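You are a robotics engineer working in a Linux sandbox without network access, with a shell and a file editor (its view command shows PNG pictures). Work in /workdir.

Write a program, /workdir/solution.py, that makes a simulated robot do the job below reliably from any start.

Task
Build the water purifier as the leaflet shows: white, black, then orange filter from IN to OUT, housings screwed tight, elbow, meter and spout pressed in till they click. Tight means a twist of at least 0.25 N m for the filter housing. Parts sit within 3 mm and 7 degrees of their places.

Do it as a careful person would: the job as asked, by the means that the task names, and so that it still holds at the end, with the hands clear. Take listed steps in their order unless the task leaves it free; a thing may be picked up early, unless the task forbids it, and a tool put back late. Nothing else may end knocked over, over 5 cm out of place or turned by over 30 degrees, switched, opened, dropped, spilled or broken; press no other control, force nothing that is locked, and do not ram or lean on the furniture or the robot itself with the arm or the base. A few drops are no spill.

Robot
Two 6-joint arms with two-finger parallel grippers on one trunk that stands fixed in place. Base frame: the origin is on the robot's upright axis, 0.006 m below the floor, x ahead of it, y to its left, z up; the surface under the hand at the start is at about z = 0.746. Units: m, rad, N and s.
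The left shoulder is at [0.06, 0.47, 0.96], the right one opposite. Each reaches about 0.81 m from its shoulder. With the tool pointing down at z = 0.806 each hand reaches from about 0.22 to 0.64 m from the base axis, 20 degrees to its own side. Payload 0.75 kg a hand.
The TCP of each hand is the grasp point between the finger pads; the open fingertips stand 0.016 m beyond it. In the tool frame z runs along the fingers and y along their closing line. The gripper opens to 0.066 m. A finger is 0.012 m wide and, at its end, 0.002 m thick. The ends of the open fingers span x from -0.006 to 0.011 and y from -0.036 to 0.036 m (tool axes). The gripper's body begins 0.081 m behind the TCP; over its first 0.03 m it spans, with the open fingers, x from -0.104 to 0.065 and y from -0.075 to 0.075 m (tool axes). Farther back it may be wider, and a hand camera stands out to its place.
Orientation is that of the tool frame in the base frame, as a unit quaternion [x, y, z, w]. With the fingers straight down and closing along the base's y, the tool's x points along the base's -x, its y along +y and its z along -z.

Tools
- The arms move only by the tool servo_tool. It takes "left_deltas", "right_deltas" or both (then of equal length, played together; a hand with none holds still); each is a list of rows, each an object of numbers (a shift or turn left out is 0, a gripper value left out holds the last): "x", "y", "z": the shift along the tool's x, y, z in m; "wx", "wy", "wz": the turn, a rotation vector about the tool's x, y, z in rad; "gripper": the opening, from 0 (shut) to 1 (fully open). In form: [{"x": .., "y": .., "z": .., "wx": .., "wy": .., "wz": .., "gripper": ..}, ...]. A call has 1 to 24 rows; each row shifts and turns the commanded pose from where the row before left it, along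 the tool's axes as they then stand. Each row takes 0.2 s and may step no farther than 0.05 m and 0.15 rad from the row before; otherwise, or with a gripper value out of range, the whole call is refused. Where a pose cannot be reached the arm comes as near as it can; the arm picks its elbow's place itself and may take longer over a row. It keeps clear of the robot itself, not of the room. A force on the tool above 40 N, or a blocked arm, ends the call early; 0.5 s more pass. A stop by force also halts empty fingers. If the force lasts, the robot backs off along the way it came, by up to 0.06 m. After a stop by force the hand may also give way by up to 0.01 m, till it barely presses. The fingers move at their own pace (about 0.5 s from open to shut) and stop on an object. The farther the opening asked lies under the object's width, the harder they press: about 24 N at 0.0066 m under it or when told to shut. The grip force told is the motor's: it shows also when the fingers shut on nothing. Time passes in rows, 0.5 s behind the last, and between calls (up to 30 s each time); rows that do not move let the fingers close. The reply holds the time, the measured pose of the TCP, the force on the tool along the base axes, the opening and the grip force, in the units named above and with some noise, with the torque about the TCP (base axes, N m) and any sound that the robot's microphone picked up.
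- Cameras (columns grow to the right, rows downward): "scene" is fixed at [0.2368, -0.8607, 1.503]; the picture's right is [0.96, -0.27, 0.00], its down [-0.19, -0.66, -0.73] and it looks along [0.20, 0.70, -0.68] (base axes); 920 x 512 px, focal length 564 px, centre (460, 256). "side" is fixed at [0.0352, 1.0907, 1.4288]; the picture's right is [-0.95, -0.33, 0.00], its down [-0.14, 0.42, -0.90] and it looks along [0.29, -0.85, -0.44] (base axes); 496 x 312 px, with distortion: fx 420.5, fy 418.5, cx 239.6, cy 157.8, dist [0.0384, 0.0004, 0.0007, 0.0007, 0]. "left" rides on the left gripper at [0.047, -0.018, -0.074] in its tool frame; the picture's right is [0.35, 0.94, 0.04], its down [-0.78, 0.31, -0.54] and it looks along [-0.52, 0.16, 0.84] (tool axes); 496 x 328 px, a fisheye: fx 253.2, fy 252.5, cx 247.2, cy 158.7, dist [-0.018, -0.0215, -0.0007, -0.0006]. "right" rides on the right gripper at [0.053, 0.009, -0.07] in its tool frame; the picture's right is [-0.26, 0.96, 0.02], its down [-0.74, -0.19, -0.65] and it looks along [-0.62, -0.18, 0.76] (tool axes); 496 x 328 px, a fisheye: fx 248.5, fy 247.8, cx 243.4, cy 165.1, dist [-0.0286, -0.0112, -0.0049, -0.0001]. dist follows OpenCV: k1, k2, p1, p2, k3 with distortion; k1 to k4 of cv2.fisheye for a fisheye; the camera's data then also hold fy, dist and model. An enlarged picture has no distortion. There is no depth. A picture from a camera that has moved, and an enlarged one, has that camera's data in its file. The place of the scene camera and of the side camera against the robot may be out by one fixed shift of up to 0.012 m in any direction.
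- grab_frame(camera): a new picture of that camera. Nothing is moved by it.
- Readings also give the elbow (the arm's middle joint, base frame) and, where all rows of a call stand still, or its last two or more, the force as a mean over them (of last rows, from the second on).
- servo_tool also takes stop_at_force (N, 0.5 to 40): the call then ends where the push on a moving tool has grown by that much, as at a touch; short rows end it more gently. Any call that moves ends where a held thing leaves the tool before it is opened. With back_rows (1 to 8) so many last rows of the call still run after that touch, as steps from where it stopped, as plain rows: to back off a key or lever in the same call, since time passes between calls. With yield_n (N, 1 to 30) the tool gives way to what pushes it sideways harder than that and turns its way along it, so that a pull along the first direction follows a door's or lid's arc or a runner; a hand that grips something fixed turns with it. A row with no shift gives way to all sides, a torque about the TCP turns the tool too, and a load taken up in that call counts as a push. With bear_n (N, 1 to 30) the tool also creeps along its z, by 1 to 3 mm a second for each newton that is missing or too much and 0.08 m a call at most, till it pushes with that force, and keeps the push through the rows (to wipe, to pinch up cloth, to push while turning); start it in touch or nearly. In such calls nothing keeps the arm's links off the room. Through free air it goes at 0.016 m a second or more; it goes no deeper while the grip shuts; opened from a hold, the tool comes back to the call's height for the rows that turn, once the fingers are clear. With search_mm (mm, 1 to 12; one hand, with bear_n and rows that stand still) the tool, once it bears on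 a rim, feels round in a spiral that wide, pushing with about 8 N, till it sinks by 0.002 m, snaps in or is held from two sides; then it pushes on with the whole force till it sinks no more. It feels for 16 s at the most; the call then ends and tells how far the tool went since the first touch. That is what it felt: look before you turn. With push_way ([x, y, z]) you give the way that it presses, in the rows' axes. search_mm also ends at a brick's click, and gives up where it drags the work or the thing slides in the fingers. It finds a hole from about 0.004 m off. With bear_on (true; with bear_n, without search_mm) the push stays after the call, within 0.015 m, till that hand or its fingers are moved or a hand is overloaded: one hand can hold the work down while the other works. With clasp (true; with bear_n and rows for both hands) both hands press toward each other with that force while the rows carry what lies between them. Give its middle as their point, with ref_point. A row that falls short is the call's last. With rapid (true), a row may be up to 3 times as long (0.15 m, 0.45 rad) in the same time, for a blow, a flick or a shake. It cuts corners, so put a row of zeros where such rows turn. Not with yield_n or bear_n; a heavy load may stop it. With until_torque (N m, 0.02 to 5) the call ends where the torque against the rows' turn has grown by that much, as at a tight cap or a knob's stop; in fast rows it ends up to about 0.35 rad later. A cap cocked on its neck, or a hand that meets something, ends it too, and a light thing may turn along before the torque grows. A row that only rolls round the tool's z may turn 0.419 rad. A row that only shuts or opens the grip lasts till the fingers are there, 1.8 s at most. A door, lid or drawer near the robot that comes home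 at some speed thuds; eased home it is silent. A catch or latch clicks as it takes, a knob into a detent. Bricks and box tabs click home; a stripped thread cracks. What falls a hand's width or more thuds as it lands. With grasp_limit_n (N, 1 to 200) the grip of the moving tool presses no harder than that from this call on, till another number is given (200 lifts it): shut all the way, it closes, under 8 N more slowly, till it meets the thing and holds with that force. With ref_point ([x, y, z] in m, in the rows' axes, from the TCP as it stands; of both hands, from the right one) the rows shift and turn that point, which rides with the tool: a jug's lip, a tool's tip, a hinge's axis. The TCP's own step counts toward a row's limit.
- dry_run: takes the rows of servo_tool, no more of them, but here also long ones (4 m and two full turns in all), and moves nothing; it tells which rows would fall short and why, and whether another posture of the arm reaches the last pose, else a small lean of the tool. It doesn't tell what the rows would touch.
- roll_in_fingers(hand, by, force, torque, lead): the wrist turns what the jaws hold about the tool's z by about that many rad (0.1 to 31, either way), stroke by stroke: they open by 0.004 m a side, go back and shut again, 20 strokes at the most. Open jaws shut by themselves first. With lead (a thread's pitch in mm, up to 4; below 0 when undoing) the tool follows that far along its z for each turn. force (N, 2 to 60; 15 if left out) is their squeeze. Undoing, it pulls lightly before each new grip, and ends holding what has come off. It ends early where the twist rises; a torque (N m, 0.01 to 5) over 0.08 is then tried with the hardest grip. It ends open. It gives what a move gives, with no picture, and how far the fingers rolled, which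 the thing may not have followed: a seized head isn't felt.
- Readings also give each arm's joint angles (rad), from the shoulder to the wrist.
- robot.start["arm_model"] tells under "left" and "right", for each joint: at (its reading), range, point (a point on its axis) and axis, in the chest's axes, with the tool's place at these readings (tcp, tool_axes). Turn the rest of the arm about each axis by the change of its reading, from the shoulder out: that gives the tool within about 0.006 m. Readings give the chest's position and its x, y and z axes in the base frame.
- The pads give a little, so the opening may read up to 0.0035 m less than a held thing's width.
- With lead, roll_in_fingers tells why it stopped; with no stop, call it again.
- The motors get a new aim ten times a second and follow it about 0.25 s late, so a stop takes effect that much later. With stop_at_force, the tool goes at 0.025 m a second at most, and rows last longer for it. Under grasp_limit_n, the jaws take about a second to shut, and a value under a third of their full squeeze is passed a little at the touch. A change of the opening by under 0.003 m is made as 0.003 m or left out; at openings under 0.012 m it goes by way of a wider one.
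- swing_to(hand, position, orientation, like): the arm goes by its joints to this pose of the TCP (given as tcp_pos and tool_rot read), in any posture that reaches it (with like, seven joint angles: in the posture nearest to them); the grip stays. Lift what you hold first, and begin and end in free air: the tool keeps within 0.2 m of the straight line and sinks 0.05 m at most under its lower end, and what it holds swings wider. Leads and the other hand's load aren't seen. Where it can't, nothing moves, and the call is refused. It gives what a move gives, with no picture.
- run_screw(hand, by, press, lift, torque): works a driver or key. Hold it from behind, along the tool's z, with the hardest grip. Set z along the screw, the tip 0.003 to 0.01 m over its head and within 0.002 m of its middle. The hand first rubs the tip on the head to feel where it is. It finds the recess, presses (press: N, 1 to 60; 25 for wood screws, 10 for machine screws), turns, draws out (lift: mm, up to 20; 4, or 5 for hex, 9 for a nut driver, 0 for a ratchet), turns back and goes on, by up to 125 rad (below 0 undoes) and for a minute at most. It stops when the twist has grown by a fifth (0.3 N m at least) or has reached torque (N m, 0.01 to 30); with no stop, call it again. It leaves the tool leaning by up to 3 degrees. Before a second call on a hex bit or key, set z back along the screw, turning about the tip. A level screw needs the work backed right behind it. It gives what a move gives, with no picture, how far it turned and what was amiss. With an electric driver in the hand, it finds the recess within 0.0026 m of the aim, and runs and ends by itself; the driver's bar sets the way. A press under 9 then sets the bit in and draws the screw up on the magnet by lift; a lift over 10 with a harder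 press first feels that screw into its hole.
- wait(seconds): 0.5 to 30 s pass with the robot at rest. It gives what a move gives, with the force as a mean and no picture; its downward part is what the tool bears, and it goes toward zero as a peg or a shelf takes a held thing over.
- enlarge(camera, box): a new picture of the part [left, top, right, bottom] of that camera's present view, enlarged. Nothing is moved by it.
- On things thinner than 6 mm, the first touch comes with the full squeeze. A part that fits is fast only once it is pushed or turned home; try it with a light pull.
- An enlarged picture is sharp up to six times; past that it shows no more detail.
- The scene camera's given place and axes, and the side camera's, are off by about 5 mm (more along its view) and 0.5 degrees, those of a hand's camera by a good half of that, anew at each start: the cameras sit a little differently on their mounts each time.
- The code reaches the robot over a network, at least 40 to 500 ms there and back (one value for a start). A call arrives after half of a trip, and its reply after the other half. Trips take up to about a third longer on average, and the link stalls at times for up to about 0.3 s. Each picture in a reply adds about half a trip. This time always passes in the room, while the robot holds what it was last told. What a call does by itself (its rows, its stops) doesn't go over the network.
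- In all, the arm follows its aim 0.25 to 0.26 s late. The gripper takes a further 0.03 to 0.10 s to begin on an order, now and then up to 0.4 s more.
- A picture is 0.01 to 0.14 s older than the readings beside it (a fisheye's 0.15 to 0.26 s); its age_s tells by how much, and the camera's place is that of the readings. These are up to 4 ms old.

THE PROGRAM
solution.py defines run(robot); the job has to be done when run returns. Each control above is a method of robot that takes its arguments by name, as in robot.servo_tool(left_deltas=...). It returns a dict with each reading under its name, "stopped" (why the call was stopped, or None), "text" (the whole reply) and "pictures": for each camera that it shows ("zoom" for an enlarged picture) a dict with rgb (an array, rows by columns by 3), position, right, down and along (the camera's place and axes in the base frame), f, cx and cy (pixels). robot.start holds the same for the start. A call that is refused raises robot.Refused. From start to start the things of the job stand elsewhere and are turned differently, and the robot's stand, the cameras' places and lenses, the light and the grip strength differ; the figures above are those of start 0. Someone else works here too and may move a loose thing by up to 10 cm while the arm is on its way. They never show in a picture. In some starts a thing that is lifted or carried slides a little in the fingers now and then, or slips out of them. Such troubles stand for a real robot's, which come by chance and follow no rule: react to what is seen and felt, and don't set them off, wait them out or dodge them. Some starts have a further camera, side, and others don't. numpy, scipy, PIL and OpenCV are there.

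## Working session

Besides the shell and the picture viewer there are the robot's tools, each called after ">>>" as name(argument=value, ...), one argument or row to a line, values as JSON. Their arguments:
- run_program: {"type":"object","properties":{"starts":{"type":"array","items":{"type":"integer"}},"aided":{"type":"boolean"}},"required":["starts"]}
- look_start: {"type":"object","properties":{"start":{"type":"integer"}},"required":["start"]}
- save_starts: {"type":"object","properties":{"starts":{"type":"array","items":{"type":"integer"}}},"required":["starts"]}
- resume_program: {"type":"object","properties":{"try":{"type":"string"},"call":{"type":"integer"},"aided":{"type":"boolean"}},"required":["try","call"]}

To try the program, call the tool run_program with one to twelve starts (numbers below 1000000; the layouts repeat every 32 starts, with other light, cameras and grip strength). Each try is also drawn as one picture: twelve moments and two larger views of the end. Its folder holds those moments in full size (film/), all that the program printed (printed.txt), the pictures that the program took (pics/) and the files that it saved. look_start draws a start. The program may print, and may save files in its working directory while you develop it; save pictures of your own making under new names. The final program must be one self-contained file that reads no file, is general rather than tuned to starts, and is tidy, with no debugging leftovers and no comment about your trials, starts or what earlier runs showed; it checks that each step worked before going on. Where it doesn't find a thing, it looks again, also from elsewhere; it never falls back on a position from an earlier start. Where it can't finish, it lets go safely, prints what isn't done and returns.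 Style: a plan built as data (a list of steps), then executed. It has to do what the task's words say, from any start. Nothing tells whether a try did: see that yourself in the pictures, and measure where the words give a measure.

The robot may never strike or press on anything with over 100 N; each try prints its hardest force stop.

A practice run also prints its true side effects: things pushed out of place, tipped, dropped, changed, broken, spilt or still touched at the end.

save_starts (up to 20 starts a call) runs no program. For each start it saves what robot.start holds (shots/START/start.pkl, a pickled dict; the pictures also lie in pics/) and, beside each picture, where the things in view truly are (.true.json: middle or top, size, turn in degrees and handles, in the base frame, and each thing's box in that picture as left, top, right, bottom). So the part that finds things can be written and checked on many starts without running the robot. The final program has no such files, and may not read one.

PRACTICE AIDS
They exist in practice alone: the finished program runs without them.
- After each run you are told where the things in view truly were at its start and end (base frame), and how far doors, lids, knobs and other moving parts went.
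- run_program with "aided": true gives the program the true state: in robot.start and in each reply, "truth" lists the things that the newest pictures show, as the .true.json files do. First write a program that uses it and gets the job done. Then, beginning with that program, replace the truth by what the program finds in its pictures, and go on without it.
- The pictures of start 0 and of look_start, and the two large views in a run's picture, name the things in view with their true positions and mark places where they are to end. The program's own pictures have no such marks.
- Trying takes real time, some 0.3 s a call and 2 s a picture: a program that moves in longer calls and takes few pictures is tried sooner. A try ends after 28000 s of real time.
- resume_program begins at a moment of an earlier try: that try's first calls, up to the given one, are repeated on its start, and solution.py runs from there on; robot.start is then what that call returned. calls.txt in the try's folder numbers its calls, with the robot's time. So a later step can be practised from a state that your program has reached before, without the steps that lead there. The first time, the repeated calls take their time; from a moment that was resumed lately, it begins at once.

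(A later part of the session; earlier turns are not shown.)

View /workdir/runs/052_start202/film.png

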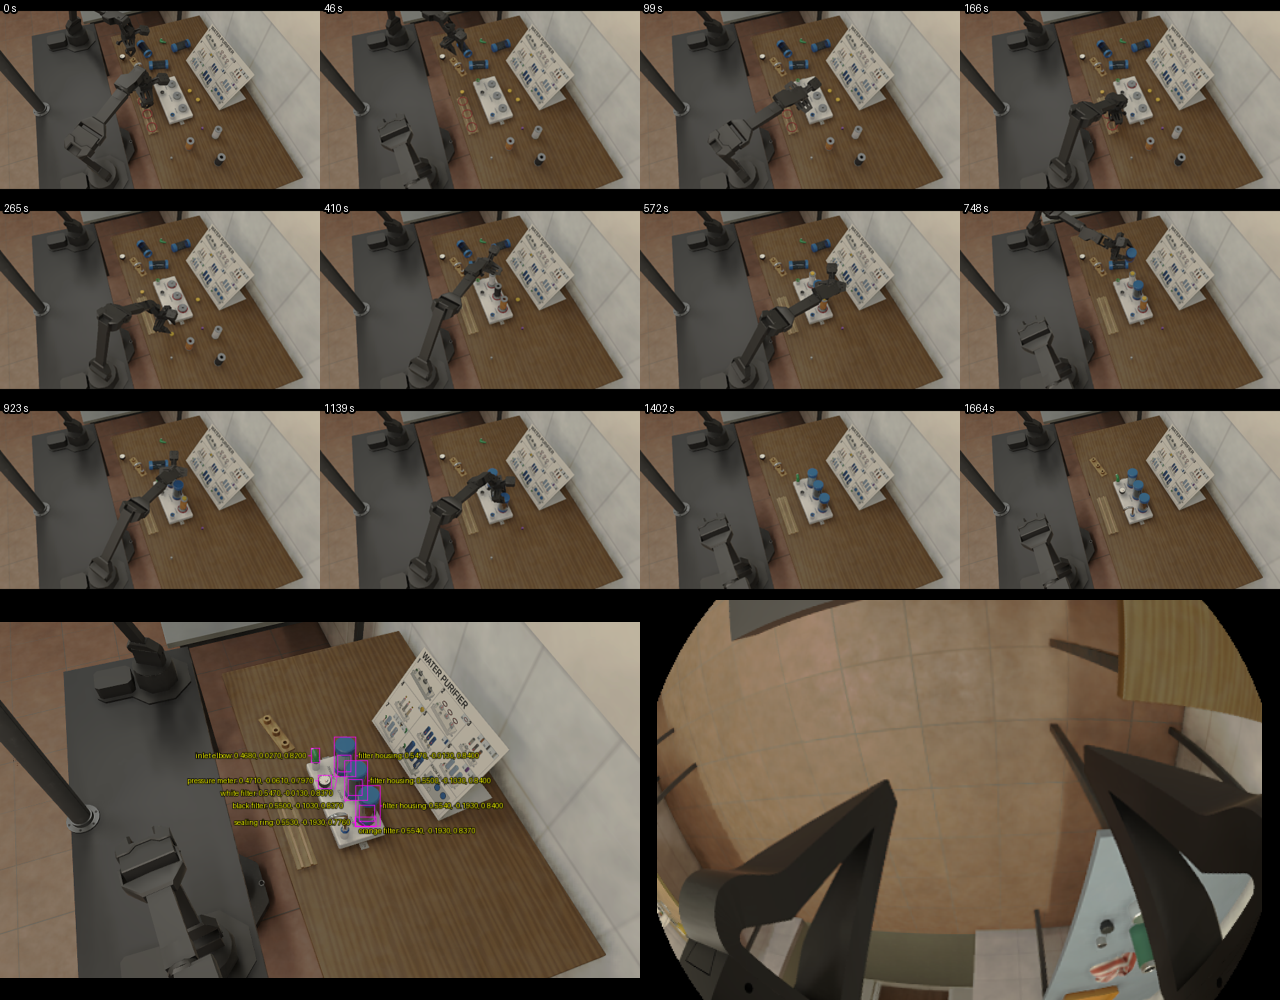

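```bash
cd /workdir && for s in 200 201 202 203 204 205 206 207; do echo "$s: $(ls runs/052_start$s/pics | grep png | sort -n | tail -4 | tr '\n' ' ') clicks: $(grep -ci click runs/052_start$s/calls.txt)"; done; tail -5 runs/052_start202/calls.txt; cat tools/arch.py | head -40; cat tools/mont.py
```

```text
200: 1211_zoom.png 1215_zoom.png 1219_zoom.png 1222_zoom.png  clicks: 0
201: 1423_zoom.png 1427_zoom.png 1430_zoom.png 1434_zoom.png  clicks: 0
202: 1255_zoom.png 1260_zoom.png 1263_zoom.png 1266_zoom.png  clicks: 0
203: 1152_zoom.png 1155_zoom.png 1159_zoom.png 1162_zoom.png  clicks: 0
204: 1295_zoom.png 1299_zoom.png 1302_zoom.png 1306_zoom.png  clicks: 0
205: 1228_zoom.png 1232_zoom.png 1235_zoom.png 1239_zoom.png  clicks: 0
206: 1223_zoom.png 1227_zoom.png 1230_zoom.png 1233_zoom.png  clicks: 0
207: 1139_zoom.png 1143_zoom.png 1146_zoom.png 1149_zoom.png  clicks: 0
1197 1652.5 s enlarge
1198 1653.5 s servo_tool
1199 1658.1 s servo_tool
1200 1658.2 s enlarge
1201 1663.6 s servo_tool
import sys,glob,numpy as np
num=lambda l,k=1:np.array(l.split('[')[k].split(']')[0].replace(',',' ').split(),float)
for f in sorted(glob.glob(f'runs/{sys.argv[1]}_*/log.txt')):
    s=f.split('/')[1][9:]+':';push=None;snap=''
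    for l in open(f):
        if ' move ' in l and 'push' in l and float(l.split()[-1])>0: push=l.split()[-1]
        if 'SOUND snap' in l: snap='*'
        if 'STEP' in l: push=None;snap=''
        if 'SEEN spout True' in l:
            v=num(l); s+=' |%s p%s%s z%.1f l%.1f,%.1f y%.1f'%(l.split()[0],push,snap,v[2],v[3],v[4],(v[5]%360)-180); push=None;snap=''
    print(s[:260])
# mont.py cols width files... -> v/a.png
import sys,cv2,numpy as np
cols,w=int(sys.argv[1]),int(sys.argv[2]); ims=[cv2.imread(f) for f in sys.argv[3:]]
ims=[cv2.resize(i,(w,int(i.shape[0]*w/i.shape[1])),interpolation=cv2.INTER_AREA if i.shape[1]>w else cv2.INTER_CUBIC) for i in ims]
h=max(i.shape[0] for i in ims); M=np.zeros((h*((len(ims)+cols-1)//cols),w*min(cols,len(ims)),3),np.uint8)
for k,i in enumerate(ims): M[k//cols*h:k//cols*h+i.shape[0],k%cols*w:k%cols*w+w]=i
cv2.imwrite('/workdir/v/a.png',M)
```

```bash
cd /workdir && fs=""; for s in 200 201 202 203 204 205 206 207; do fs="$fs runs/052_start$s/pics/$(ls runs/052_start$s/pics | grep png | sort -n | tail -1)"; done; python3 tools/mont.py 4 400 $fs
```

```text
(no output)
```

View /workdir/v/a.png

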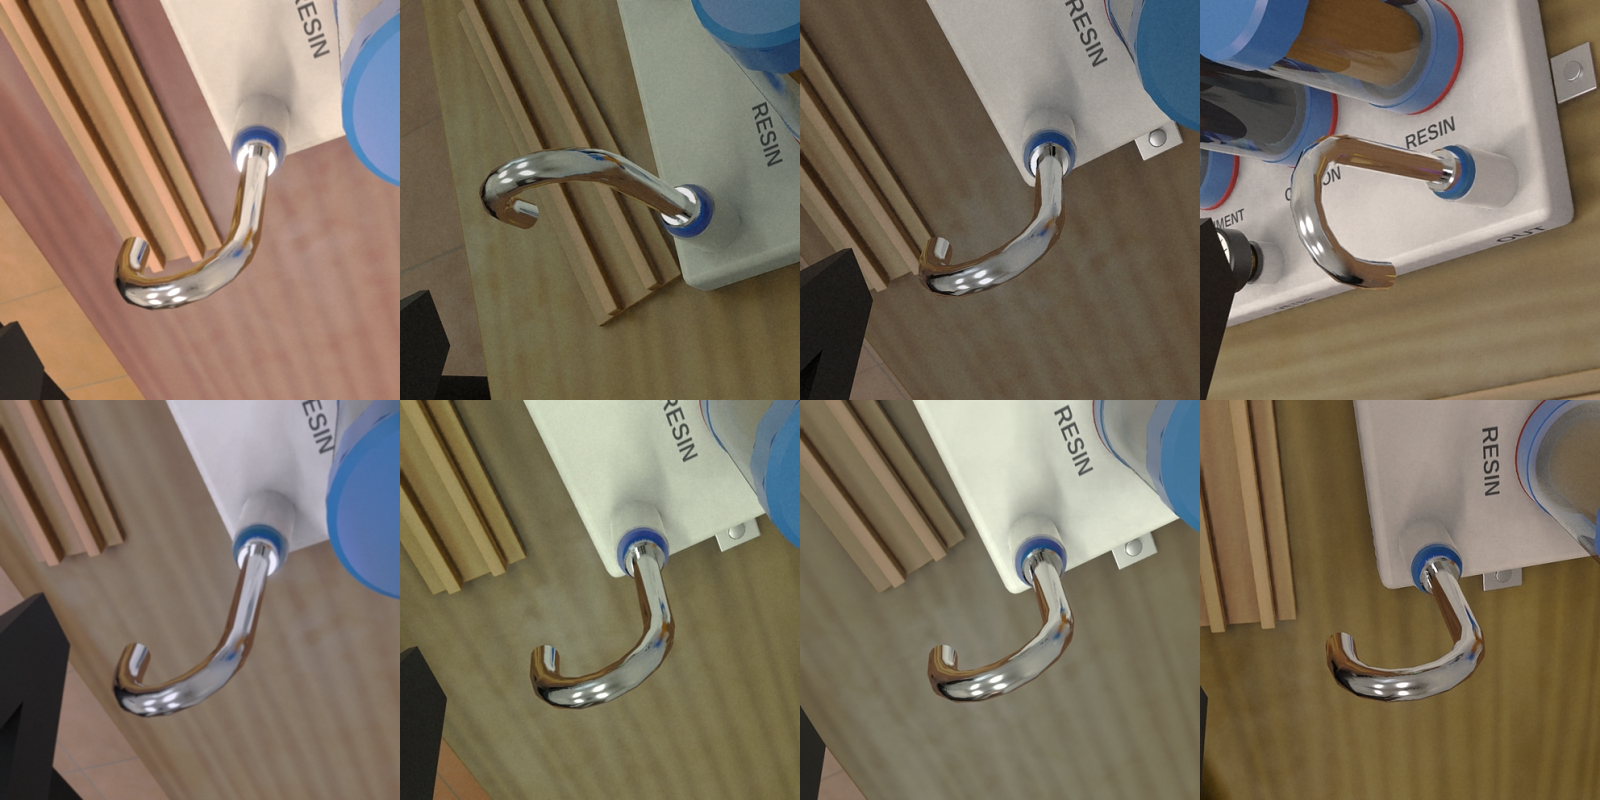

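>>> run_program(
  starts=[208,209,210,211,212,213,214,215],
)

```text
start 208: the program ran to its end; ended at 1753 s after 1188 calls; force stops 0; side effects: none; picture: runs/053_start208/film.png
truly, at the start (base frame, m): sealing ring middle [0.354, 0.048, 0.761], turned 97.0 degrees; white filter middle [0.345, -0.247, 0.792], turned 2.0 degrees; filter plug middle [0.556, -0.216, 0.753], turned -106.0 degrees; sealing ring middle [0.365, -0.041, 0.761], turned -61.0 degrees; black filter middle [0.6, -0.115, 0.792], turned -17.0 degrees; filter plug middle [0.625, -0.362, 0.753], turned -139.0 degrees; sealing ring middle [0.373, -0.131, 0.761], turned 93.0 degrees; orange filter middle [0.378, -0.466, 0.792], turned -57.0 degrees; filter plug middle [0.605, -0.039, 0.753], turned -19.0 degrees; inlet strainer middle [0.487, -0.379, 0.753], turned 117.0 degrees; flow restrictor middle [0.519, -0.332, 0.753], turned 114.0 degrees; filter housing middle [0.478, 0.19, 0.774], turned 22.0 degrees; filter housing middle [0.629, 0.353, 0.774], turned -32.0 degrees; filter housing middle [0.467, 0.455, 0.774], turned 6.0 degrees; inlet elbow middle [0.465, 0.344, 0.754], turned 20.0 degrees; pressure meter middle [0.274, 0.366, 0.765], turned -126.0 degrees
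truly, at the end (base frame, m): sealing ring middle [0.502, 0.074, 0.777], turned 3.0 degrees; white filter middle [0.502, 0.074, 0.838], turned 169.0 degrees; filter plug middle [0.512, -0.016, 0.886], turned -137.0 degrees; sealing ring middle [0.513, -0.016, 0.777], turned -45.0 degrees; black filter middle [0.512, -0.016, 0.838], turned -9.0 degrees; filter plug middle [0.502, 0.074, 0.886], turned -53.0 degrees; sealing ring middle [0.523, -0.105, 0.777], turned 18.0 degrees; orange filter middle [0.523, -0.105, 0.838], turned 110.0 degrees; filter plug middle [0.523, -0.105, 0.886], turned -173.0 degrees; inlet strainer middle [0.421, 0.099, 0.783], turned -83.0 degrees; flow restrictor middle [0.449, -0.149, 0.783], turned -70.0 degrees; filter housing middle [0.523, -0.105, 0.841], turned -153.0 degrees; filter housing middle [0.513, -0.016, 0.841], turned 167.0 degrees; filter housing middle [0.502, 0.074, 0.841], turned -164.0 degrees; inlet elbow middle [0.42, 0.106, 0.821], turned -83.0 degrees; pressure meter middle [0.43, 0.02, 0.797], turned 21.0 degrees
The purifier is built.

start 209: the program ran to its end; ended at 711 s after 615 calls; force stops 0; side effects: none; picture: runs/053_start209/film.png
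truly, at the start (base frame, m): sealing ring middle [0.302, 0.032, 0.765], turned 92.0 degrees; white filter middle [0.49, -0.312, 0.796], turned -152.0 degrees; filter plug middle [0.58, -0.004, 0.757], turned -150.0 degrees; sealing ring middle [0.305, -0.061, 0.765], turned 91.0 degrees; black filter middle [0.61, -0.146, 0.796], turned 97.0 degrees; filter plug middle [0.492, 0.119, 0.757], turned 13.0 degrees; sealing ring middle [0.31, -0.151, 0.765], turned -88.0 degrees; orange filter middle [0.324, -0.296, 0.796], turned 116.0 degrees; filter plug middle [0.443, -0.305, 0.757], turned -17.0 degrees; inlet strainer middle [0.579, -0.327, 0.758], turned 74.0 degrees; flow restrictor middle [0.373, -0.14, 0.758], turned 43.0 degrees; filter housing middle [0.595, 0.115, 0.778], turned 63.0 degrees; filter housing middle [0.61, 0.269, 0.778], turned -21.0 degrees; filter housing middle [0.498, 0.353, 0.778], turned 84.0 degrees; inlet elbow middle [0.438, 0.183, 0.758], turned -95.0 degrees; pressure meter middle [0.369, 0.406, 0.77], turned 81.0 degrees
truly, at the end (base frame, m): sealing ring middle [0.302, 0.032, 0.765], turned 92.0 degrees; white filter middle [0.49, -0.312, 0.796], turned -152.0 degrees; filter plug middle [0.58, -0.004, 0.757], turned -150.0 degrees; sealing ring middle [0.305, -0.061, 0.765], turned 91.0 degrees; black filter middle [0.61, -0.146, 0.796], turned 97.0 degrees; filter plug middle [0.492, 0.119, 0.757], turned 13.0 degrees; sealing ring middle [0.31, -0.151, 0.765], turned -88.0 degrees; orange filter middle [0.324, -0.296, 0.796], turned 116.0 degrees; filter plug middle [0.443, -0.305, 0.757], turned -17.0 degrees; inlet strainer middle [0.579, -0.327, 0.758], turned 74.0 degrees; flow restrictor middle [0.373, -0.14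, 0.758], turned 43.0 degrees; filter housing middle [0.595, 0.115, 0.778], turned 63.0 degrees; filter housing middle [0.61, 0.269, 0.778], turned -21.0 degrees; filter housing middle [0.498, 0.353, 0.778], turned 84.0 degrees; inlet elbow middle [0.438, 0.183, 0.758], turned -95.0 degrees; pressure meter middle [0.369, 0.406, 0.77], turned 81.0 degrees
Stopped, because the ring was not found. Not done: lay a ring round the white filter's boss; lay a ring round the black filter's boss; lay a ring round the orange filter's boss; set aside the parts that would get out of reach; set the white filter on its spigot; set the black filter on its spigot; set the orange filter on its spigot; push a plug into the white filter; push a plug into the black filter; push a plug into the orange filter; set aside the parts that would get out of reach; see that the black filter stands upright; screw a housing tight over the black filter; see that the white filter stands upright; screw a housing tight over the white filter; see that the orange filter stands upright; screw a housing tight over the orange filter; put the strainer into IN; put the restrictor into OUT; click the elbow into IN; bring the spout over early if the meter would bar its way; click the meter into its port; click the spout into OUT; have the elbow sit straight; have the meter sit straight; have the spout sit straight.

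start 210: the program ran to its end; ended at 2146 s after 1214 calls; force stops 0; side effects: none; picture: runs/053_start210/film.png
truly, at the start (base frame, m): sealing ring middle [0.362, -0.056, 0.758], turned 81.0 degrees; white filter middle [0.499, -0.304, 0.789], turned 64.0 degrees; filter plug middle [0.607, -0.15, 0.75], turned 36.0 degrees; sealing ring middle [0.344, -0.148, 0.758], turned 78.0 degrees; black filter middle [0.339, -0.426, 0.789], turned -169.0 degrees; filter plug middle [0.5, -0.477, 0.75], turned -167.0 degrees; sealing ring middle [0.323, -0.232, 0.758], turned 77.0 degrees; orange filter middle [0.601, -0.496, 0.789], turned -92.0 degrees; filter plug middle [0.612, -0.301, 0.75], turned 155.0 degrees; inlet strainer middle [0.333, 0.37, 0.751], turned 91.0 degrees; flow restrictor middle [0.443, -0.29, 0.751], turned 139.0 degrees; filter housing middle [0.642, 0.121, 0.771], turned 32.0 degrees; filter housing middle [0.711, 0.368, 0.771], turned 38.0 degrees; filter housing middle [0.525, 0.157, 0.771], turned -121.0 degrees; inlet elbow middle [0.375, 0.143, 0.751], turned 134.0 degrees; pressure meter middle [0.605, 0.314, 0.763], turned -7.0 degrees
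truly, at the end (base frame, m): sealing ring middle [0.533, 0.043, 0.774], turned 118.0 degrees; white filter middle [0.533, 0.042, 0.835], turned 169.0 degrees; filter plug middle [0.514, -0.137, 0.883], turned -30.0 degrees; sealing ring middle [0.524, -0.046, 0.774], turned 104.0 degrees; black filter middle [0.525, -0.047, 0.835], turned -14.0 degrees; filter plug middle [0.533, 0.042, 0.884], turned -10.0 degrees; sealing ring middle [0.515, -0.136, 0.774], turned 89.0 degrees; orange filter middle [0.514, -0.137, 0.835], turned 91.0 degrees; filter plug middle [0.526, -0.048, 0.885], turned -110.0 degrees; inlet strainer middle [0.46, 0.085, 0.781], turned -55.0 degrees; flow restrictor middle [0.434, -0.164, 0.781], turned -14.0 degrees; filter housing middle [0.515, -0.136, 0.838], turned 25.0 degrees; filter housing middle [0.524, -0.047, 0.838], turned 92.0 degrees; filter housing middle [0.533, 0.043, 0.838], turned 105.0 degrees; inlet elbow middle [0.46, 0.092, 0.818], turned -95.0 degrees; pressure meter middle [0.451, 0.006, 0.795], turned 33.0 degrees
The purifier is built.

start 211: the program ran to its end; ended at 1802 s after 1248 calls; force stops 0; side effects: none; picture: runs/053_start211/film.png
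truly, at the start (base frame, m): sealing ring middle [0.357, -0.04, 0.763], turned -69.0 degrees; white filter middle [0.664, -0.489, 0.794], turned 132.0 degrees; filter plug middle [0.414, -0.088, 0.755], turned 174.0 degrees; sealing ring middle [0.352, -0.132, 0.763], turned -95.0 degrees; black filter middle [0.62, -0.322, 0.794], turned -152.0 degrees; filter plug middle [0.603, -0.168, 0.755], turned -136.0 degrees; sealing ring middle [0.348, -0.223, 0.763], turned 86.0 degrees; orange filter middle [0.408, -0.454, 0.794], turned -108.0 degrees; filter plug middle [0.445, -0.527, 0.755], turned -63.0 degrees; inlet strainer middle [0.487, -0.381, 0.756], turned 95.0 degrees; flow restrictor middle [0.561, -0.613, 0.756], turned -18.0 degrees; filter housing middle [0.395, 0.369, 0.776], turned -156.0 degrees; filter housing middle [0.614, 0.104, 0.776], turned 54.0 degrees; filter housing middle [0.503, 0.144, 0.776], turned 103.0 degrees; inlet elbow middle [0.555, 0.255, 0.756], turned -108.0 degrees; pressure meter middle [0.395, 0.167, 0.774], turned 92.0 degrees
truly, at the end (base frame, m): sealing ring middle [0.54, -0.24, 0.779], turned -165.0 degrees; white filter middle [0.555, -0.061, 0.84], turned -131.0 degrees; filter plug middle [0.54, -0.241, 0.888], turned -130.0 degrees; sealing ring middle [0.547, -0.151, 0.779], turned -120.0 degrees; black filter middle [0.547, -0.151, 0.84], turned -67.0 degrees; sealing ring middle [0.555, -0.061, 0.779], turned -75.0 degrees; orange filter middle [0.54, -0.24, 0.84], turned -172.0 degrees; filter plug middle [0.555, -0.061, 0.889], turned 133.0 degrees; inlet strainer middle [0.48, -0.019, 0.786], turned -68.0 degrees; flow restrictor middle [0.459, -0.269, 0.786], turned 137.0 degrees; filter housing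 middle [0.547, -0.151, 0.843], turned 135.0 degrees; filter housing middle [0.54, -0.24, 0.843], turned -63.0 degrees; filter housing middle [0.554, -0.061, 0.843], turned 88.0 degrees; inlet elbow middle [0.48, -0.013, 0.823], turned -96.0 degrees; pressure meter middle [0.473, -0.099, 0.8], turned 157.0 degrees; outlet spout middle [0.436, -0.267, 0.855], turned -95.0 degrees
The purifier is built.

start 212: the program ran to its end; ended at 2224 s after 1353 calls; force stops 0; side effects: none; picture: runs/053_start212/film.png
truly, at the start (base frame, m): sealing ring middle [0.33, 0.11, 0.758], turned 95.0 degrees; white filter middle [0.565, -0.193, 0.789], turned 88.0 degrees; filter plug middle [0.591, 0.014, 0.75], turned 24.0 degrees; sealing ring middle [0.343, 0.021, 0.758], turned 103.0 degrees; black filter middle [0.633, -0.121, 0.789], turned 38.0 degrees; filter plug middle [0.617, 0.113, 0.75], turned -27.0 degrees; sealing ring middle [0.356, -0.067, 0.758], turned -78.0 degrees; orange filter middle [0.585, -0.306, 0.789], turned 113.0 degrees; filter plug middle [0.7, -0.242, 0.75], turned -13.0 degrees; inlet strainer middle [0.452, -0.215, 0.75], turned 120.0 degrees; flow restrictor middle [0.407, -0.441, 0.75], turned 84.0 degrees; filter housing middle [0.368, 0.455, 0.771], turned 97.0 degrees; filter housing middle [0.531, 0.231, 0.771], turned 25.0 degrees; filter housing middle [0.42, 0.3, 0.771], turned -131.0 degrees; inlet elbow middle [0.582, 0.496, 0.751], turned 175.0 degrees; pressure meter middle [0.601, 0.339, 0.762], turned 20.0 degrees
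truly, at the end (base frame, m): sealing ring middle [0.51, 0.014, 0.774], turned 30.0 degrees; white filter middle [0.5, 0.103, 0.835], turned 54.0 degrees; filter plug middle [0.5, 0.104, 0.883], turned 91.0 degrees; sealing ring middle [0.499, 0.103, 0.774], turned -161.0 degrees; black filter middle [0.51, 0.013, 0.835], turned 46.0 degrees; filter plug middle [0.511, 0.013, 0.883], turned -31.0 degrees; sealing ring middle [0.52, -0.075, 0.774], turned -83.0 degrees; orange filter middle [0.521, -0.076, 0.835], turned -160.0 degrees; filter plug middle [0.52, -0.076, 0.883], turned -133.0 degrees; inlet strainer middle [0.418, 0.129, 0.78], turned -157.0 degrees; flow restrictor middle [0.448, -0.12, 0.78], turned -151.0 degrees; filter housing middle [0.5, 0.103, 0.838], turned 176.0 degrees; filter housing middle [0.521, -0.076, 0.838], turned 121.0 degrees; filter housing middle [0.51, 0.013, 0.838], turned 177.0 degrees; inlet elbow middle [0.417, 0.136, 0.818], turned -83.0 degrees; pressure meter middle [0.427, 0.049, 0.794], turned 86.0 degrees
The purifier is built.

start 213: the program ran to its end; ended at 1764 s after 1231 calls; force stops 0; side effects: none; picture: runs/053_start213/film.png
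truly, at the start (base frame, m): sealing ring middle [0.313, 0.008, 0.762], turned -63.0 degrees; white filter middle [0.795, -0.259, 0.793], turned 159.0 degrees; filter plug middle [0.458, -0.256, 0.754], turned -93.0 degrees; sealing ring middle [0.325, -0.08, 0.762], turned 96.0 degrees; black filter middle [0.757, -0.346, 0.793], turned -55.0 degrees; filter plug middle [0.632, -0.153, 0.754], turned 88.0 degrees; sealing ring middle [0.336, -0.17, 0.762], turned -65.0 degrees; orange filter middle [0.356, -0.387, 0.793], turned 151.0 degrees; filter plug middle [0.585, -0.298, 0.754], turned 93.0 degrees; inlet strainer middle [0.383, -0.043, 0.754], turned 110.0 degrees; flow restrictor middle [0.605, -0.094, 0.754], turned -118.0 degrees; filter housing middle [0.426, 0.257, 0.775], turned -95.0 degrees; filter housing middle [0.455, 0.404, 0.775], turned 72.0 degrees; filter housing middle [0.646, 0.266, 0.775], turned -171.0 degrees; inlet elbow middle [0.367, 0.135, 0.755], turned 67.0 degrees; pressure meter middle [0.364, 0.337, 0.766], turned 116.0 degrees
truly, at the end (base frame, m): sealing ring middle [0.512, 0.048, 0.778], turned -160.0 degrees; white filter middle [0.513, 0.048, 0.839], turned 153.0 degrees; filter plug middle [0.519, -0.042, 0.887], turned -108.0 degrees; sealing ring middle [0.527, -0.131, 0.778], turned -138.0 degrees; black filter middle [0.519, -0.041, 0.839], turned -70.0 degrees; filter plug middle [0.527, -0.131, 0.887], turned 22.0 degrees; sealing ring middle [0.52, -0.041, 0.778], turned 118.0 degrees; orange filter middle [0.527, -0.131, 0.839], turned -43.0 degrees; filter plug middle [0.513, 0.048, 0.887], turned 167.0 degrees; inlet strainer middle [0.432, 0.077, 0.784], turned -150.0 degrees; flow restrictor middle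 [0.452, -0.172, 0.784], turned 48.0 degrees; filter housing middle [0.52, -0.042, 0.842], turned 163.0 degrees; filter housing middle [0.512, 0.048, 0.842], turned 126.0 degrees; filter housing middle [0.527, -0.131, 0.842], turned -133.0 degrees; inlet elbow middle [0.431, 0.084, 0.822], turned -85.0 degrees; pressure meter middle [0.438, -0.003, 0.798], turned -89.0 degrees
The purifier is built.

start 214: the program ran to its end; ended at 1824 s after 1271 calls; force stops 0; side effects: none; picture: runs/053_start214/film.png
truly, at the start (base frame, m): sealing ring middle [0.326, -0.133, 0.758], turned -69.0 degrees; white filter middle [0.634, -0.369, 0.789], turned -86.0 degrees; filter plug middle [0.349, -0.558, 0.75], turned -87.0 degrees; sealing ring middle [0.329, -0.223, 0.758], turned 92.0 degrees; black filter middle [0.347, -0.463, 0.789], turned -43.0 degrees; filter plug middle [0.592, -0.31, 0.75], turned -17.0 degrees; sealing ring middle [0.332, -0.312, 0.758], turned 92.0 degrees; orange filter middle [0.552, -0.741, 0.789], turned 59.0 degrees; filter plug middle [0.516, -0.444, 0.75], turned -120.0 degrees; inlet strainer middle [0.524, 0.165, 0.751], turned -147.0 degrees; flow restrictor middle [0.304, -0.55, 0.751], turned 96.0 degrees; filter housing middle [0.618, 0.036, 0.771], turned -109.0 degrees; filter housing middle [0.609, 0.219, 0.771], turned -160.0 degrees; filter housing middle [0.447, 0.074, 0.771], turned 92.0 degrees; inlet elbow middle [0.505, 0.024, 0.751], turned 18.0 degrees; pressure meter middle [0.59, -0.181, 0.763], turned 133.0 degrees
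truly, at the end (base frame, m): sealing ring middle [0.523, -0.329, 0.774], turned 160.0 degrees; white filter middle [0.522, -0.149, 0.835], turned -130.0 degrees; filter plug middle [0.522, -0.239, 0.883], turned -79.0 degrees; sealing ring middle [0.522, -0.149, 0.774], turned -88.0 degrees; black filter middle [0.522, -0.239, 0.835], turned -34.0 degrees; filter plug middle [0.523, -0.329, 0.883], turned 63.0 degrees; sealing ring middle [0.522, -0.24, 0.774], turned -150.0 degrees; orange filter middle [0.523, -0.329, 0.835], turned -91.0 degrees; filter plug middle [0.522, -0.149, 0.883], turned 20.0 degrees; inlet strainer middle [0.445, -0.114, 0.781], turned -109.0 degrees; flow restrictor middle [0.444, -0.365, 0.781], turned -94.0 degrees; filter housing middle [0.522, -0.329, 0.838], turned -50.0 degrees; filter housing middle [0.522, -0.149, 0.838], turned 79.0 degrees; filter housing middle [0.522, -0.239, 0.838], turned 129.0 degrees; inlet elbow middle [0.444, -0.107, 0.818], turned -92.0 degrees; pressure meter middle [0.444, -0.194, 0.795], turned 103.0 degrees
The purifier is built.

start 215: the program ran to its end; ended at 2491 s after 1303 calls; force stops 0; side effects: none; picture: runs/053_start215/film.png
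truly, at the start (base frame, m): sealing ring middle [0.342, 0.241, 0.759], turned -59.0 degrees; white filter middle [0.637, -0.255, 0.79], turned 170.0 degrees; filter plug middle [0.723, -0.191, 0.751], turned -103.0 degrees; sealing ring middle [0.361, 0.153, 0.759], turned 102.0 degrees; black filter middle [0.416, -0.261, 0.79], turned -165.0 degrees; filter plug middle [0.575, -0.149, 0.751], turned 45.0 degrees; sealing ring middle [0.38, 0.067, 0.759], turned -78.0 degrees; orange filter middle [0.502, -0.269, 0.79], turned -144.0 degrees; filter plug middle [0.429, -0.073, 0.751], turned -80.0 degrees; inlet strainer middle [0.512, -0.177, 0.751], turned 98.0 degrees; flow restrictor middle [0.469, 0.338, 0.751], turned 96.0 degrees; filter housing middle [0.53, 0.41, 0.772], turned 100.0 degrees; filter housing middle [0.645, 0.169, 0.772], turned 55.0 degrees; filter housing middle [0.544, 0.563, 0.772], turned -127.0 degrees; inlet elbow middle [0.433, 0.567, 0.752], turned -50.0 degrees; pressure meter middle [0.547, 0.307, 0.756], turned 70.0 degrees
truly, at the end (base frame, m): sealing ring middle [0.539, 0.217, 0.775], turned -134.0 degrees; white filter middle [0.538, 0.217, 0.836], turned 176.0 degrees; filter plug middle [0.553, 0.038, 0.884], turned -83.0 degrees; sealing ring middle [0.545, 0.128, 0.775], turned -142.0 degrees; black filter middle [0.546, 0.128, 0.836], turned 31.0 degrees; filter plug middle [0.546, 0.128, 0.884], turned 161.0 degrees; sealing ring middle [0.553, 0.039, 0.775], turned -153.0 degrees; orange filter middle [0.553, 0.038, 0.836], turned -31.0 degrees; filter plug middle [0.539, 0.217, 0.884], turned 0.0 degrees; inlet strainer middle [0.457, 0.246, 0.781], turned 171.0 degrees; flow restrictor middle [0.479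, -0.003, 0.781], turned -120.0 degrees; filter housing middle [0.538, 0.218, 0.839], turned 102.0 degrees; filter housing middle [0.546, 0.128, 0.839], turned -5.0 degrees; filter housing middle [0.553, 0.038, 0.839], turned -168.0 degrees; inlet elbow middle [0.457, 0.253, 0.819], turned -85.0 degrees; pressure meter middle [0.464, 0.166, 0.795], turned -30.0 degrees
The purifier is built.
```

```bash
cd /workdir && cat src/g_cell.py
```

```text
# ---------------------------------------------------------------------------------------------------- the cell

TABLE_HEIGHT = 0.746
SOCKET_DEPTH = 0.016
WORK_AREA = np.array([(0.18, -0.8), (0.95, 0.7)])
ANYWHERE = spreads(np.array([100, 100, 0]), 0)
# How far the table may lie off its place before a camera, as long as nothing has been seen.
FIRST_DOUBT = spreads(20 * Z, 0.8)
SEAT_DOUBT = spreads(np.array([1, 1, 3]), np.array([2, 2, 4]))
PORT_DOUBT = spreads(np.array([1, 1, 2]), np.array([2.5, 2.5, 9]))
INSERTS, FITTINGS = ("strainer", "restrictor"), ("elbow", "meter", "spout")
FIXTURES = ("manifold", "leaflet", "holder", "rack")
PARTS = ("housing", "housing", "housing", "white filter", "black filter", "orange filter", "ring", "ring", "ring",
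         "meter", "plug", "plug", "plug", "elbow", "restrictor", "strainer", "spout")

Sighting = namedtuple("Sighting", "worth fit place twin")


class Thing(Frame):
    """A thing of the job. It has no parent while its place is unknown; its depth is the rise that frees it."""

    def __init__(self, estimate, name):
        super().__init__(estimate, None, pose(), spreads(0, 0))
        self.name, self.depth, self.clicked, self.fitted = name, SOCKET_DEPTH, False, False
        self.last_seen, self.taken_from, self.blanks = None, None, []

    @property
    def kind(self):
        return KINDS[self.name]

    @property
    def shape(self):
        return self.kind.shape

    @property
    def middle(self):
        return apply(self.pose, self.shape.bounds[0])

    @property
    def missed_here(self):
        """Whether it has been sought in vain where it is now thought to be."""
        return any(norm(blank - self.middle) < 8 * MM for blank in self.blanks)

    def toppled_at(self, place):
        """Whether it is a small round part that is off its foot there; its lean is then hard to see in the fingers."""
        return self.kind.round and self.shape.bounds[1] < 0.035 and place[2, 2] < 0.8

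    def loosen_about(self, point, doubt):
        """Adds a doubt whose turns go about a point, which is given in the thing's own frame."""
        arm = lever(-self.local[:3, :3] @ point)
        self.loosen(arm @ doubt @ arm.T)

    def lose(self):
        self.last_seen, self.depth = self.middle, SOCKET_DEPTH
        self.set(None, pose(), spreads(0, 0))


def rest_doubt(kind, place, shift, yaw):
    """The doubt of a thing that rests on a level face, from that of its shift (mm) and of its yaw (degrees)."""
    if abs(place[2, 2]) > 0.99:
        return spreads(np.array([shift, shift, 0.3]), np.array([0.1, 0.1, 0 if kind.round else yaw]))
    tilt = 0.4 if kind.round and abs(place[2, 2]) < 0.1 else 5
    return spreads(np.array([shift, shift, 0.3 * tilt + 0.2]), np.array([tilt, tilt, yaw]))


def in_the_way(screen, screen_place, shape, place):
    """Whether the screen may hide some of the shape from a camera at the origin."""
    (a, a_radius), (b, b_radius) = screen.bounds, shape.bounds
    a, b = apply(screen_place, a), apply(place, b)
    if norm(a) < a_radius or norm(b) < b_radius:
        return True
    return (norm(a) - a_radius < norm(b) + b_radius
            and angle_between(a, b) < np.arcsin(a_radius / norm(a)) + np.arcsin(b_radius / norm(b)))


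class Cell:
    """What is known of the table, the things on it, the cameras and the arms, and the looking that tells it."""

    def __init__(self, robot):
        self.robot, self.estimate = robot, Estimate()
        self.table = Frame(self.estimate, None, pose(TABLE_HEIGHT * Z), spreads(10 * Z, 0))
        self.arms = {side: Arm(self.estimate, side, robot.start) for side in HANDS}
        self.lenses = dict(robot.start["pictures"])
        self.fixed_cameras = [name for name in self.lenses if name not in HANDS]
        self.cameras = {name: Frame(self.estimate, None, picture_pose(self.lenses[name]), spreads(10, 0.6))
                        for name in self.fixed_cameras}
        self.cameras.update({side: arm.camera for side, arm in self.arms.items()})
        self.things = [Thing(self.estimate, name) for name in FIXTURES + PARTS]
        self.manifold, self.leaflet, self.holder, self.rack = self.things[:len(FIXTURES)]
        self.ground = None

    @property
    def known(self):
        return [thing for thing in self.things if thing.parent]

    @property
    def missing(self):
        return [thing for thing in self.things if not thing.parent and thing.name in PARTS]

    @property
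    def loose(self):
        return [thing for thing in self.known if thing.parent is self.table and thing.name in PARTS]

    def named(self, name):
        return [thing for thing in self.things if thing.name == name]

    def arm_with(self, thing):
        return next((arm for arm in self.arms.values() if arm.load is thing), None)

    @contextlib.contextmanager
    def without(self, things):
        """Leaves these loose things out of account for a while."""
        for thing in things:
            thing.parent = None
        try:
            yield
        finally:
            for thing in things:
                thing.parent = self.table

    def mark_ground(self):
        """The table is known to lie at least between the things that stand on it."""
        self.ground = ConvexHull([thing.middle[:2] for thing in self.known if thing is not self.leaflet])

    def read(self, reply):
        for side, arm in self.arms.items():
            arm.read(arm.tool_in(reply))
            arm.opening = reply[f"{side}_opening"]

    def enlarge(self, name, low, high):
        size = np.array(self.lenses[name]["rgb"].shape[1::-1])
        low, high = np.maximum(low, 0), np.minimum(high, size)
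        if (high - low).min() < 16:
            return None
        picture = self.robot.enlarge(camera=name, box=[int(edge) for edge in (*low, *high)])["pictures"]["zoom"]
        if name in HANDS:
            self.arms[name].read(picture_pose(picture) @ inverse(self.arms[name].mount))
        return picture

    def photo(self, name, point, radius):
        """A view of the ball round the point, or None if that camera does not face it."""
        lens, (x, y, z) = self.lenses[name], apply(inverse(self.cameras[name].pose), point)
        if z < 0.02:
            return None
        off = np.arctan2(np.hypot(x, y), z) if lens.get("model") == "fisheye" else np.hypot(x, y) / z
        pixel = lens["f"] * off * unit((x, y)) + (lens["cx"], lens["cy"])
        half = np.clip(lens["f"] * np.arctan(radius / norm((x, y, z))), 20, 170)
        picture = self.enlarge(name, pixel - half, pixel + half)
        return picture and View(picture, self.cameras[name])

    def panorama(self, name):
        """A view of all that the camera shows; a fixed camera's is pieced together from enlarged pictures."""
        lens = self.lenses[name]
        size, centre = np.array(lens["rgb"].shape[1::-1]), np.array([lens["cx"], lens["cy"]])
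        if name in HANDS:
            return View(self.enlarge(name, size * (0.12, 0.03), size * (0.88, 0.97)), self.cameras[name])
        zoom = int(np.clip(round(1200 / lens["f"]), 2, 3))
        whole = {"rgb": cv2.resize(lens["rgb"], None, fx=zoom, fy=zoom) * 0, "f": zoom * lens["f"],
                 "cx": zoom * centre[0], "cy": zoom * centre[1]}
        for corner in itertools.product(range(zoom), repeat=2):
            tile = self.enlarge(name, size * corner / zoom - 6, size * np.add(corner, 1) / zoom + 6)
            scale = whole["f"] / tile["f"]
            warp = np.c_[scale * np.eye(2), zoom * centre - 0.5 - scale * (np.array([tile["cx"], tile["cy"]]) - 0.5)]
            cv2.warpAffine(tile["rgb"], warp, whole["rgb"].shape[1::-1], whole["rgb"], cv2.INTER_CUBIC,
                           cv2.BORDER_TRANSPARENT)
        return View(whole, self.cameras[name])

    def screens(self, camera, but=None):
        """The shapes that may hide something from the camera, and their places in its frame."""
        screens = [(stand_shape(), pose())] + [(thing.shape, thing.pose) for thing in self.known if thing is not but]
        screens += [screen for arm in self.arms.values() for screen in arm.screens(camera is arm.camera)]
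        back = inverse(camera.pose)
        return [(shape, back @ place) for shape, place in screens]

    def screens_for(self, camera, thing, place):
        return [screen for screen in self.screens(camera, thing) if in_the_way(*screen, thing.shape, place)]

    def showing(self, name, points, but=None):
        """The share of the points that lie open to the camera."""
        lens, points = self.lenses[name], apply(inverse(self.cameras[name].pose), points)
        limits = np.array(lens["rgb"].shape[1::-1]) / 2 / lens["f"]
        limits = np.tan(limits) if lens.get("model") == "fisheye" else limits
        shown = (np.abs(points[:, :2]) < limits * points[:, 2:]).all(1)
        for screen, place in self.screens(self.cameras[name], but):
            back = inverse(place)
            shown[shown] = ~screen.hides(apply(back, points[shown]), back[:3, 3])
        return shown.mean()

    def see(self, view, thing):
        """Takes in what the view shows of the thing: True if it is there, False if not, None if that can't be told."""
        expected, doubt = self.estimate.doubt(thing, view.camera)
        screens = self.screens_for(view.camera, thing, expected)
        sight = view.sight(thing.shape, expected, screens)
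        if sight.weights.sum() < 10 or sight.share < (0.03 if thing is self.manifold else 0.15):
            return None
        twins = thing.kind.twins if thing.parent is self.table else ()
        fit, twin = view.find_any(thing.shape, expected, doubt, screens, twins)
        if convincing(fit):
            thing.hand_over(thing.parent, twin)
            if self.estimate.take_fit(thing, view.camera, fit, 40):
                return True
        return False if sight.share > 0.5 else None

    def see_fingers(self, view, arm):
        expected, doubt = self.estimate.doubt(arm.hand, view.camera)
        fit = view.find(fingers_shape(round(arm.opening / MM)), expected, doubt)
        return convincing(fit) and self.estimate.take_fit(arm.hand, view.camera, fit, 40)

    def watch(self, thing, cameras, others=(), radius=None):
        """Looks closely at the thing, and at the others beside it; gives the verdicts of the cameras that have one."""
        verdicts = []
        for name in cameras:
            if self.showing(name, apply(thing.pose, thing.shape.edges[::4, :3]), thing) > 0.15:
                view = self.photo(name, thing.middle, radius or thing.shape.bounds[1] + 0.015)
                if view:
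                    for other in others:
                        self.see(view, other)
                    verdicts.append(self.see(view, thing))
        return [verdict for verdict in verdicts if verdict is not None]

    def levels(self, spots, highest):
        """How many mm above the table a thing would rest at each of the spots, given in the table's frame."""
        levels = np.zeros(len(spots))
        for base, low, high, height in ((self.rack, (-30, -125), (30, 125), RACK_HEIGHT),
                                        (self.manifold, (-44, -170), (-16, 170), TAB_HEIGHT),
                                        (self.manifold, (-100, -147), (40, 147), MANIFOLD_HEIGHT)):
            if base.parent and height <= highest:
                local = apply(inverse(base.local), spots)[:, :2] / MM
                levels[((local > low) & (local < high)).all(1)] = height
        return levels

    def cells(self, view, thing, step, near, levels):
        """The spots where the thing might rest in the view, in the table's frame, and their pixels."""
        low, high = WORK_AREA if near is None else np.clip([near[0][:2] - near[1], near[0][:2] + near[1]], *WORK_AREA)
        spots = np.stack(np.meshgrid(*(np.arange(a, b, step) for a, b in zip(low, high)), [0]), -1).reshape(-1, 3)
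        spots[:, 2] = np.maximum(self.levels(spots, levels[1]), levels[0]) * MM
        points = apply(inverse(view.camera.pose) @ self.table.pose, spots + min(thing.shape.bounds[1] / 2, 0.03) * Z)
        spots, points = spots[view.shows(points)], points[view.shows(points)]
        pixels = view.project(points)
        if thing.shape.chief_colour and len(spots):
            unlike = (view.layer(thing.shape.chief_colour, 2) < 0.45).astype(np.uint8)
            apart = cv2.distanceTransform(unlike, cv2.DIST_L2, 3)[tuple((pixels[:, ::-1] / 2).astype(int).T)]
            close = apart < thing.shape.bounds[1] * view.focal / points[:, 2] / 2
            spots, pixels = spots[close], pixels[close]
        return spots, pixels

    def guesses(self, view, thing, down, step, spots, pixels):
        """The poses on the table, with that way down, at which the view looks most like the thing."""
        shape, to_camera = thing.shape, inverse(view.camera.pose) @ self.table.pose
        yaws = np.arange(-45, 46, 5) if thing.name in FIXTURES else np.arange(0, 360, 12)
        rests = np.array([pose(rotation=turn(yaw * DEG * Z)) @ resting(shape, down)
                          for yaw in ((0,) if thing.kind.round and abs(down[2]) == 1 else yaws)])
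        scores, choices = np.zeros(len(spots)), np.zeros(len(spots), int)
        patches = np.c_[pixels // (0.16 * view.focal), np.arange(len(spots)) // 30000] @ (1, 1e3, 1e6)
        for patch in np.unique(patches):
            here = np.flatnonzero(patches == patch)
            middle = spots[here].mean(0)
            for i, rest in enumerate(rests):
                sight = view.sight(shape, to_camera @ shifted(rest, middle))
                if sight.share > 0.4 and shape.chief_colour in (0, *sight.spot_colours):
                    found = view.search(sight, (spots[here] - middle) @ to_camera[:3, :3].T, step, 0.25)
                    choices[here[found > scores[here]]] = i
                    scores[here] = np.maximum(scores[here], found)
        likely, unlikely = np.split(np.argsort(-scores), [2000])
        scores[unlikely] = 0
        middles = apply(to_camera, spots[likely] + apply(rests[0], shape.bounds[0])[2] * Z)
        for screen, place in self.screens(view.camera):
            back = inverse(place)
            scores[likely[screen.hides(apply(back, middles), back[:3, 3], -2 * MM)]] = 0
        best = peaks(spots, scores, min(0.8 * shape.bounds[1], 0.03), 8, 0.08)
        return [shifted(rests[choices[i]], spots[i]) for i in best]

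    def ruled_out(self, thing, place):
        """Whether the thing would cut into another at that place on the table, or was twice sought there in vain."""
        points = thing.shape.edges[:, :3]
        points = apply(self.table.pose @ place, points[(points[:, 2] > SOCKET_DEPTH) | (thing.name not in FITTINGS)])
        middle = apply(self.table.pose @ place, thing.shape.bounds[0])
        return (any((other.shape.distance(apply(inverse(other.pose), points)) < -3 * MM).mean() > 0.05
                    or (other.name == thing.name and norm(other.middle - middle) < 0.02) for other in self.known)
                or sum(norm(blank - middle) < 8 * MM for blank in thing.blanks) > 1)

    def try_place(self, view, thing, place, doubt, reach):
        """The fit of the thing near a place on the table, if it is passable and enough of the thing shows."""
        to_camera = inverse(view.camera.pose) @ self.table.pose
        expected, spun = to_camera @ place, both(to_camera[:3, :3])
        doubt = spun @ (doubt + FIRST_DOUBT * (thing is self.manifold)) @ spun.T
        screens = self.screens_for(view.camera, thing, expected)
        fit, twin = ((view.fit(thing.shape, expected, expected, doubt, screens, reach), pose()) if reach
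                     else view.find_any(thing.shape, expected, doubt, screens, thing.kind.twins))
        if fit and fit.seen_share > view.least_share and quality(fit) > 0.33:
            return Sighting(quality(fit) * min(1, 0.4 + fit.seen_share), fit, inverse(to_camera) @ fit.pose, twin)
        return None

    def choose(self, name, view, things, places, doubts, reach):
        """Puts the things, which are alike, at the places that fit the view best and stand a closer look."""
        things, rough, close = list(things), [], []
        for place, doubt in zip(places, doubts):
            sighting = self.try_place(view, things[0], place, doubt, reach)
            if sighting and not self.ruled_out(things[0], sighting.place):
                rough.append((sighting, place, doubt))
        for sighting, place, doubt in sorted(rough, key=lambda entry: -entry[0].worth)[:len(things) + 5]:
            middle, radius = things[0].shape.bounds
            zoom = self.photo(name, apply(self.table.pose @ sighting.place, middle), radius + 0.015)
            sighting = zoom and self.try_place(zoom, things[0], place, doubt, None)
            if sighting and convincing(fit := sighting.fit) and fit.edge_share > 0.58 and fit.colour_share > 0.25:
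                close.append((sighting, place, doubt))
                if sum(entry[0].fit.edge_share > 0.8 for entry in close) >= len(things):
                    break
        for sighting, place, doubt in sorted(close, key=lambda entry: -entry[0].worth):
            if things and not self.ruled_out(things[0], sighting.place):
                thing = things.pop(0)
                thing.set(self.table, place, doubt + ANYWHERE)
                thing.hand_over(self.table, sighting.twin)
                self.estimate.take_fit(thing, view.camera, sighting.fit, np.inf)

    def search(self, name, view, things, downs, near=None, levels=(0, TAB_HEIGHT)):
        """Looks for the things, which are alike, all over the view or within near, a point and a distance, on what
        lies between the two levels (mm above the table)."""
        thing, (middle, radius) = things[0], things[0].shape.bounds
        step = np.clip(radius / 10, 2 * MM, 9 * MM if thing in (self.manifold, self.leaflet) else 5 * MM)
        cells = self.cells(view, thing, step, near, levels)
        places = [place for down in downs for place in self.guesses(view, thing, down, step, *cells)]
        arms = [lever(-place[:3, :3] @ middle) for place in places]
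        shift = 25 if thing is self.manifold else 2 + step / MM
        doubts = [arm @ rest_doubt(thing.kind, place, shift, 6) @ arm.T for arm, place in zip(arms, places)]
        self.choose(name, view, things, places, doubts, step)

    def place_rack(self):
        """The rack lies under the row of rings."""
        rings = [ring.local[:3, 3] for ring in self.named("ring") if ring.parent is self.table]
        if len(rings) == 3 and not self.rack.parent:
            middle = np.mean(rings, axis=0)
            place = pose(middle * (1, 1, 0), turn((yaw_of(np.linalg.svd(rings - middle)[2][0]) + np.pi / 2) * Z))
            self.rack.set(self.manifold, inverse(self.manifold.local) @ place, spreads(np.array([3, 3, 0]), 2 * Z))
            self.rack.hand_over(self.table)

    def survey(self, name, view, any_face=False):
        """Looks for the things that have no known place, as they are laid out for the job or else on any face.

        A hand's camera is trusted only with what lies near it and mostly open to it."""
        near = None
        if name in HANDS:
            near, view.least_share = (view.camera.pose[:3, 3], 0.33), 0.7
        for kind in dict.fromkeys(("manifold", "leaflet") + PARTS[:-1] + ("holder", "spout")):
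            things, downs = [thing for thing in self.named(kind) if not thing.parent], KINDS[kind].downs
            if not things or not (self.manifold.parent or kind == "manifold"):
                continue
            if kind == "ring":
                self.search(name, view, things, downs, near, (RACK_HEIGHT, RACK_HEIGHT))
                self.place_rack()
            elif kind == "leaflet":
                self.search(name, view, things, downs, (apply(self.manifold.pose, 0.25 * X), 0.2))
            elif kind != "spout":
                self.search(name, view, things, downs if any_face or kind == "elbow" else downs[:1], near)
            else:
                self.search_sockets(name, view, things[0])

    def search_sockets(self, name, view, fitting):
        """Looks for a fitting in the holder and in the ports, but for the ways in which it would be seen edge-on."""
        to_camera, nowhere = inverse(view.camera.pose) @ self.table.pose, np.zeros((1, 3))
        feet = [apply(self.manifold.local, np.array(top) * MM - SOCKET_DEPTH * Z) for top in PORTS.values()]
        if self.holder.parent:
            feet += [apply(self.holder.local, np.array([0, y, SOCKET_FLOOR]) * MM) for y in HOLDER_SOCKETS]
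        places = [pose(foot, turn(yaw * DEG * Z)) for foot in feet for yaw in range(0, 360, 10)]
        places = [place for place in places if abs(unit(inverse(to_camera @ place)[:3, 3])[1]) > 0.4]
        screens = self.screens(view.camera)
        sights = [view.sight(fitting.shape, to_camera @ place, screens) for place in places]
        scores = [view.search(sight, nowhere, 4 * MM)[0] * (sight.share > 0.3) for sight in sights]
        places = [places[i] for i in np.argsort(scores)[::-1][:8]]
        doubt = spreads(np.array([1.5, 1.5, 1]), np.array([2, 2, 8]))
        self.choose(name, view, [fitting], places, [doubt] * len(places), 4 * MM)


def convincing(fit):
    return fit is not None and fit.edge_share > 0.5 and quality(fit) > 0.42
```

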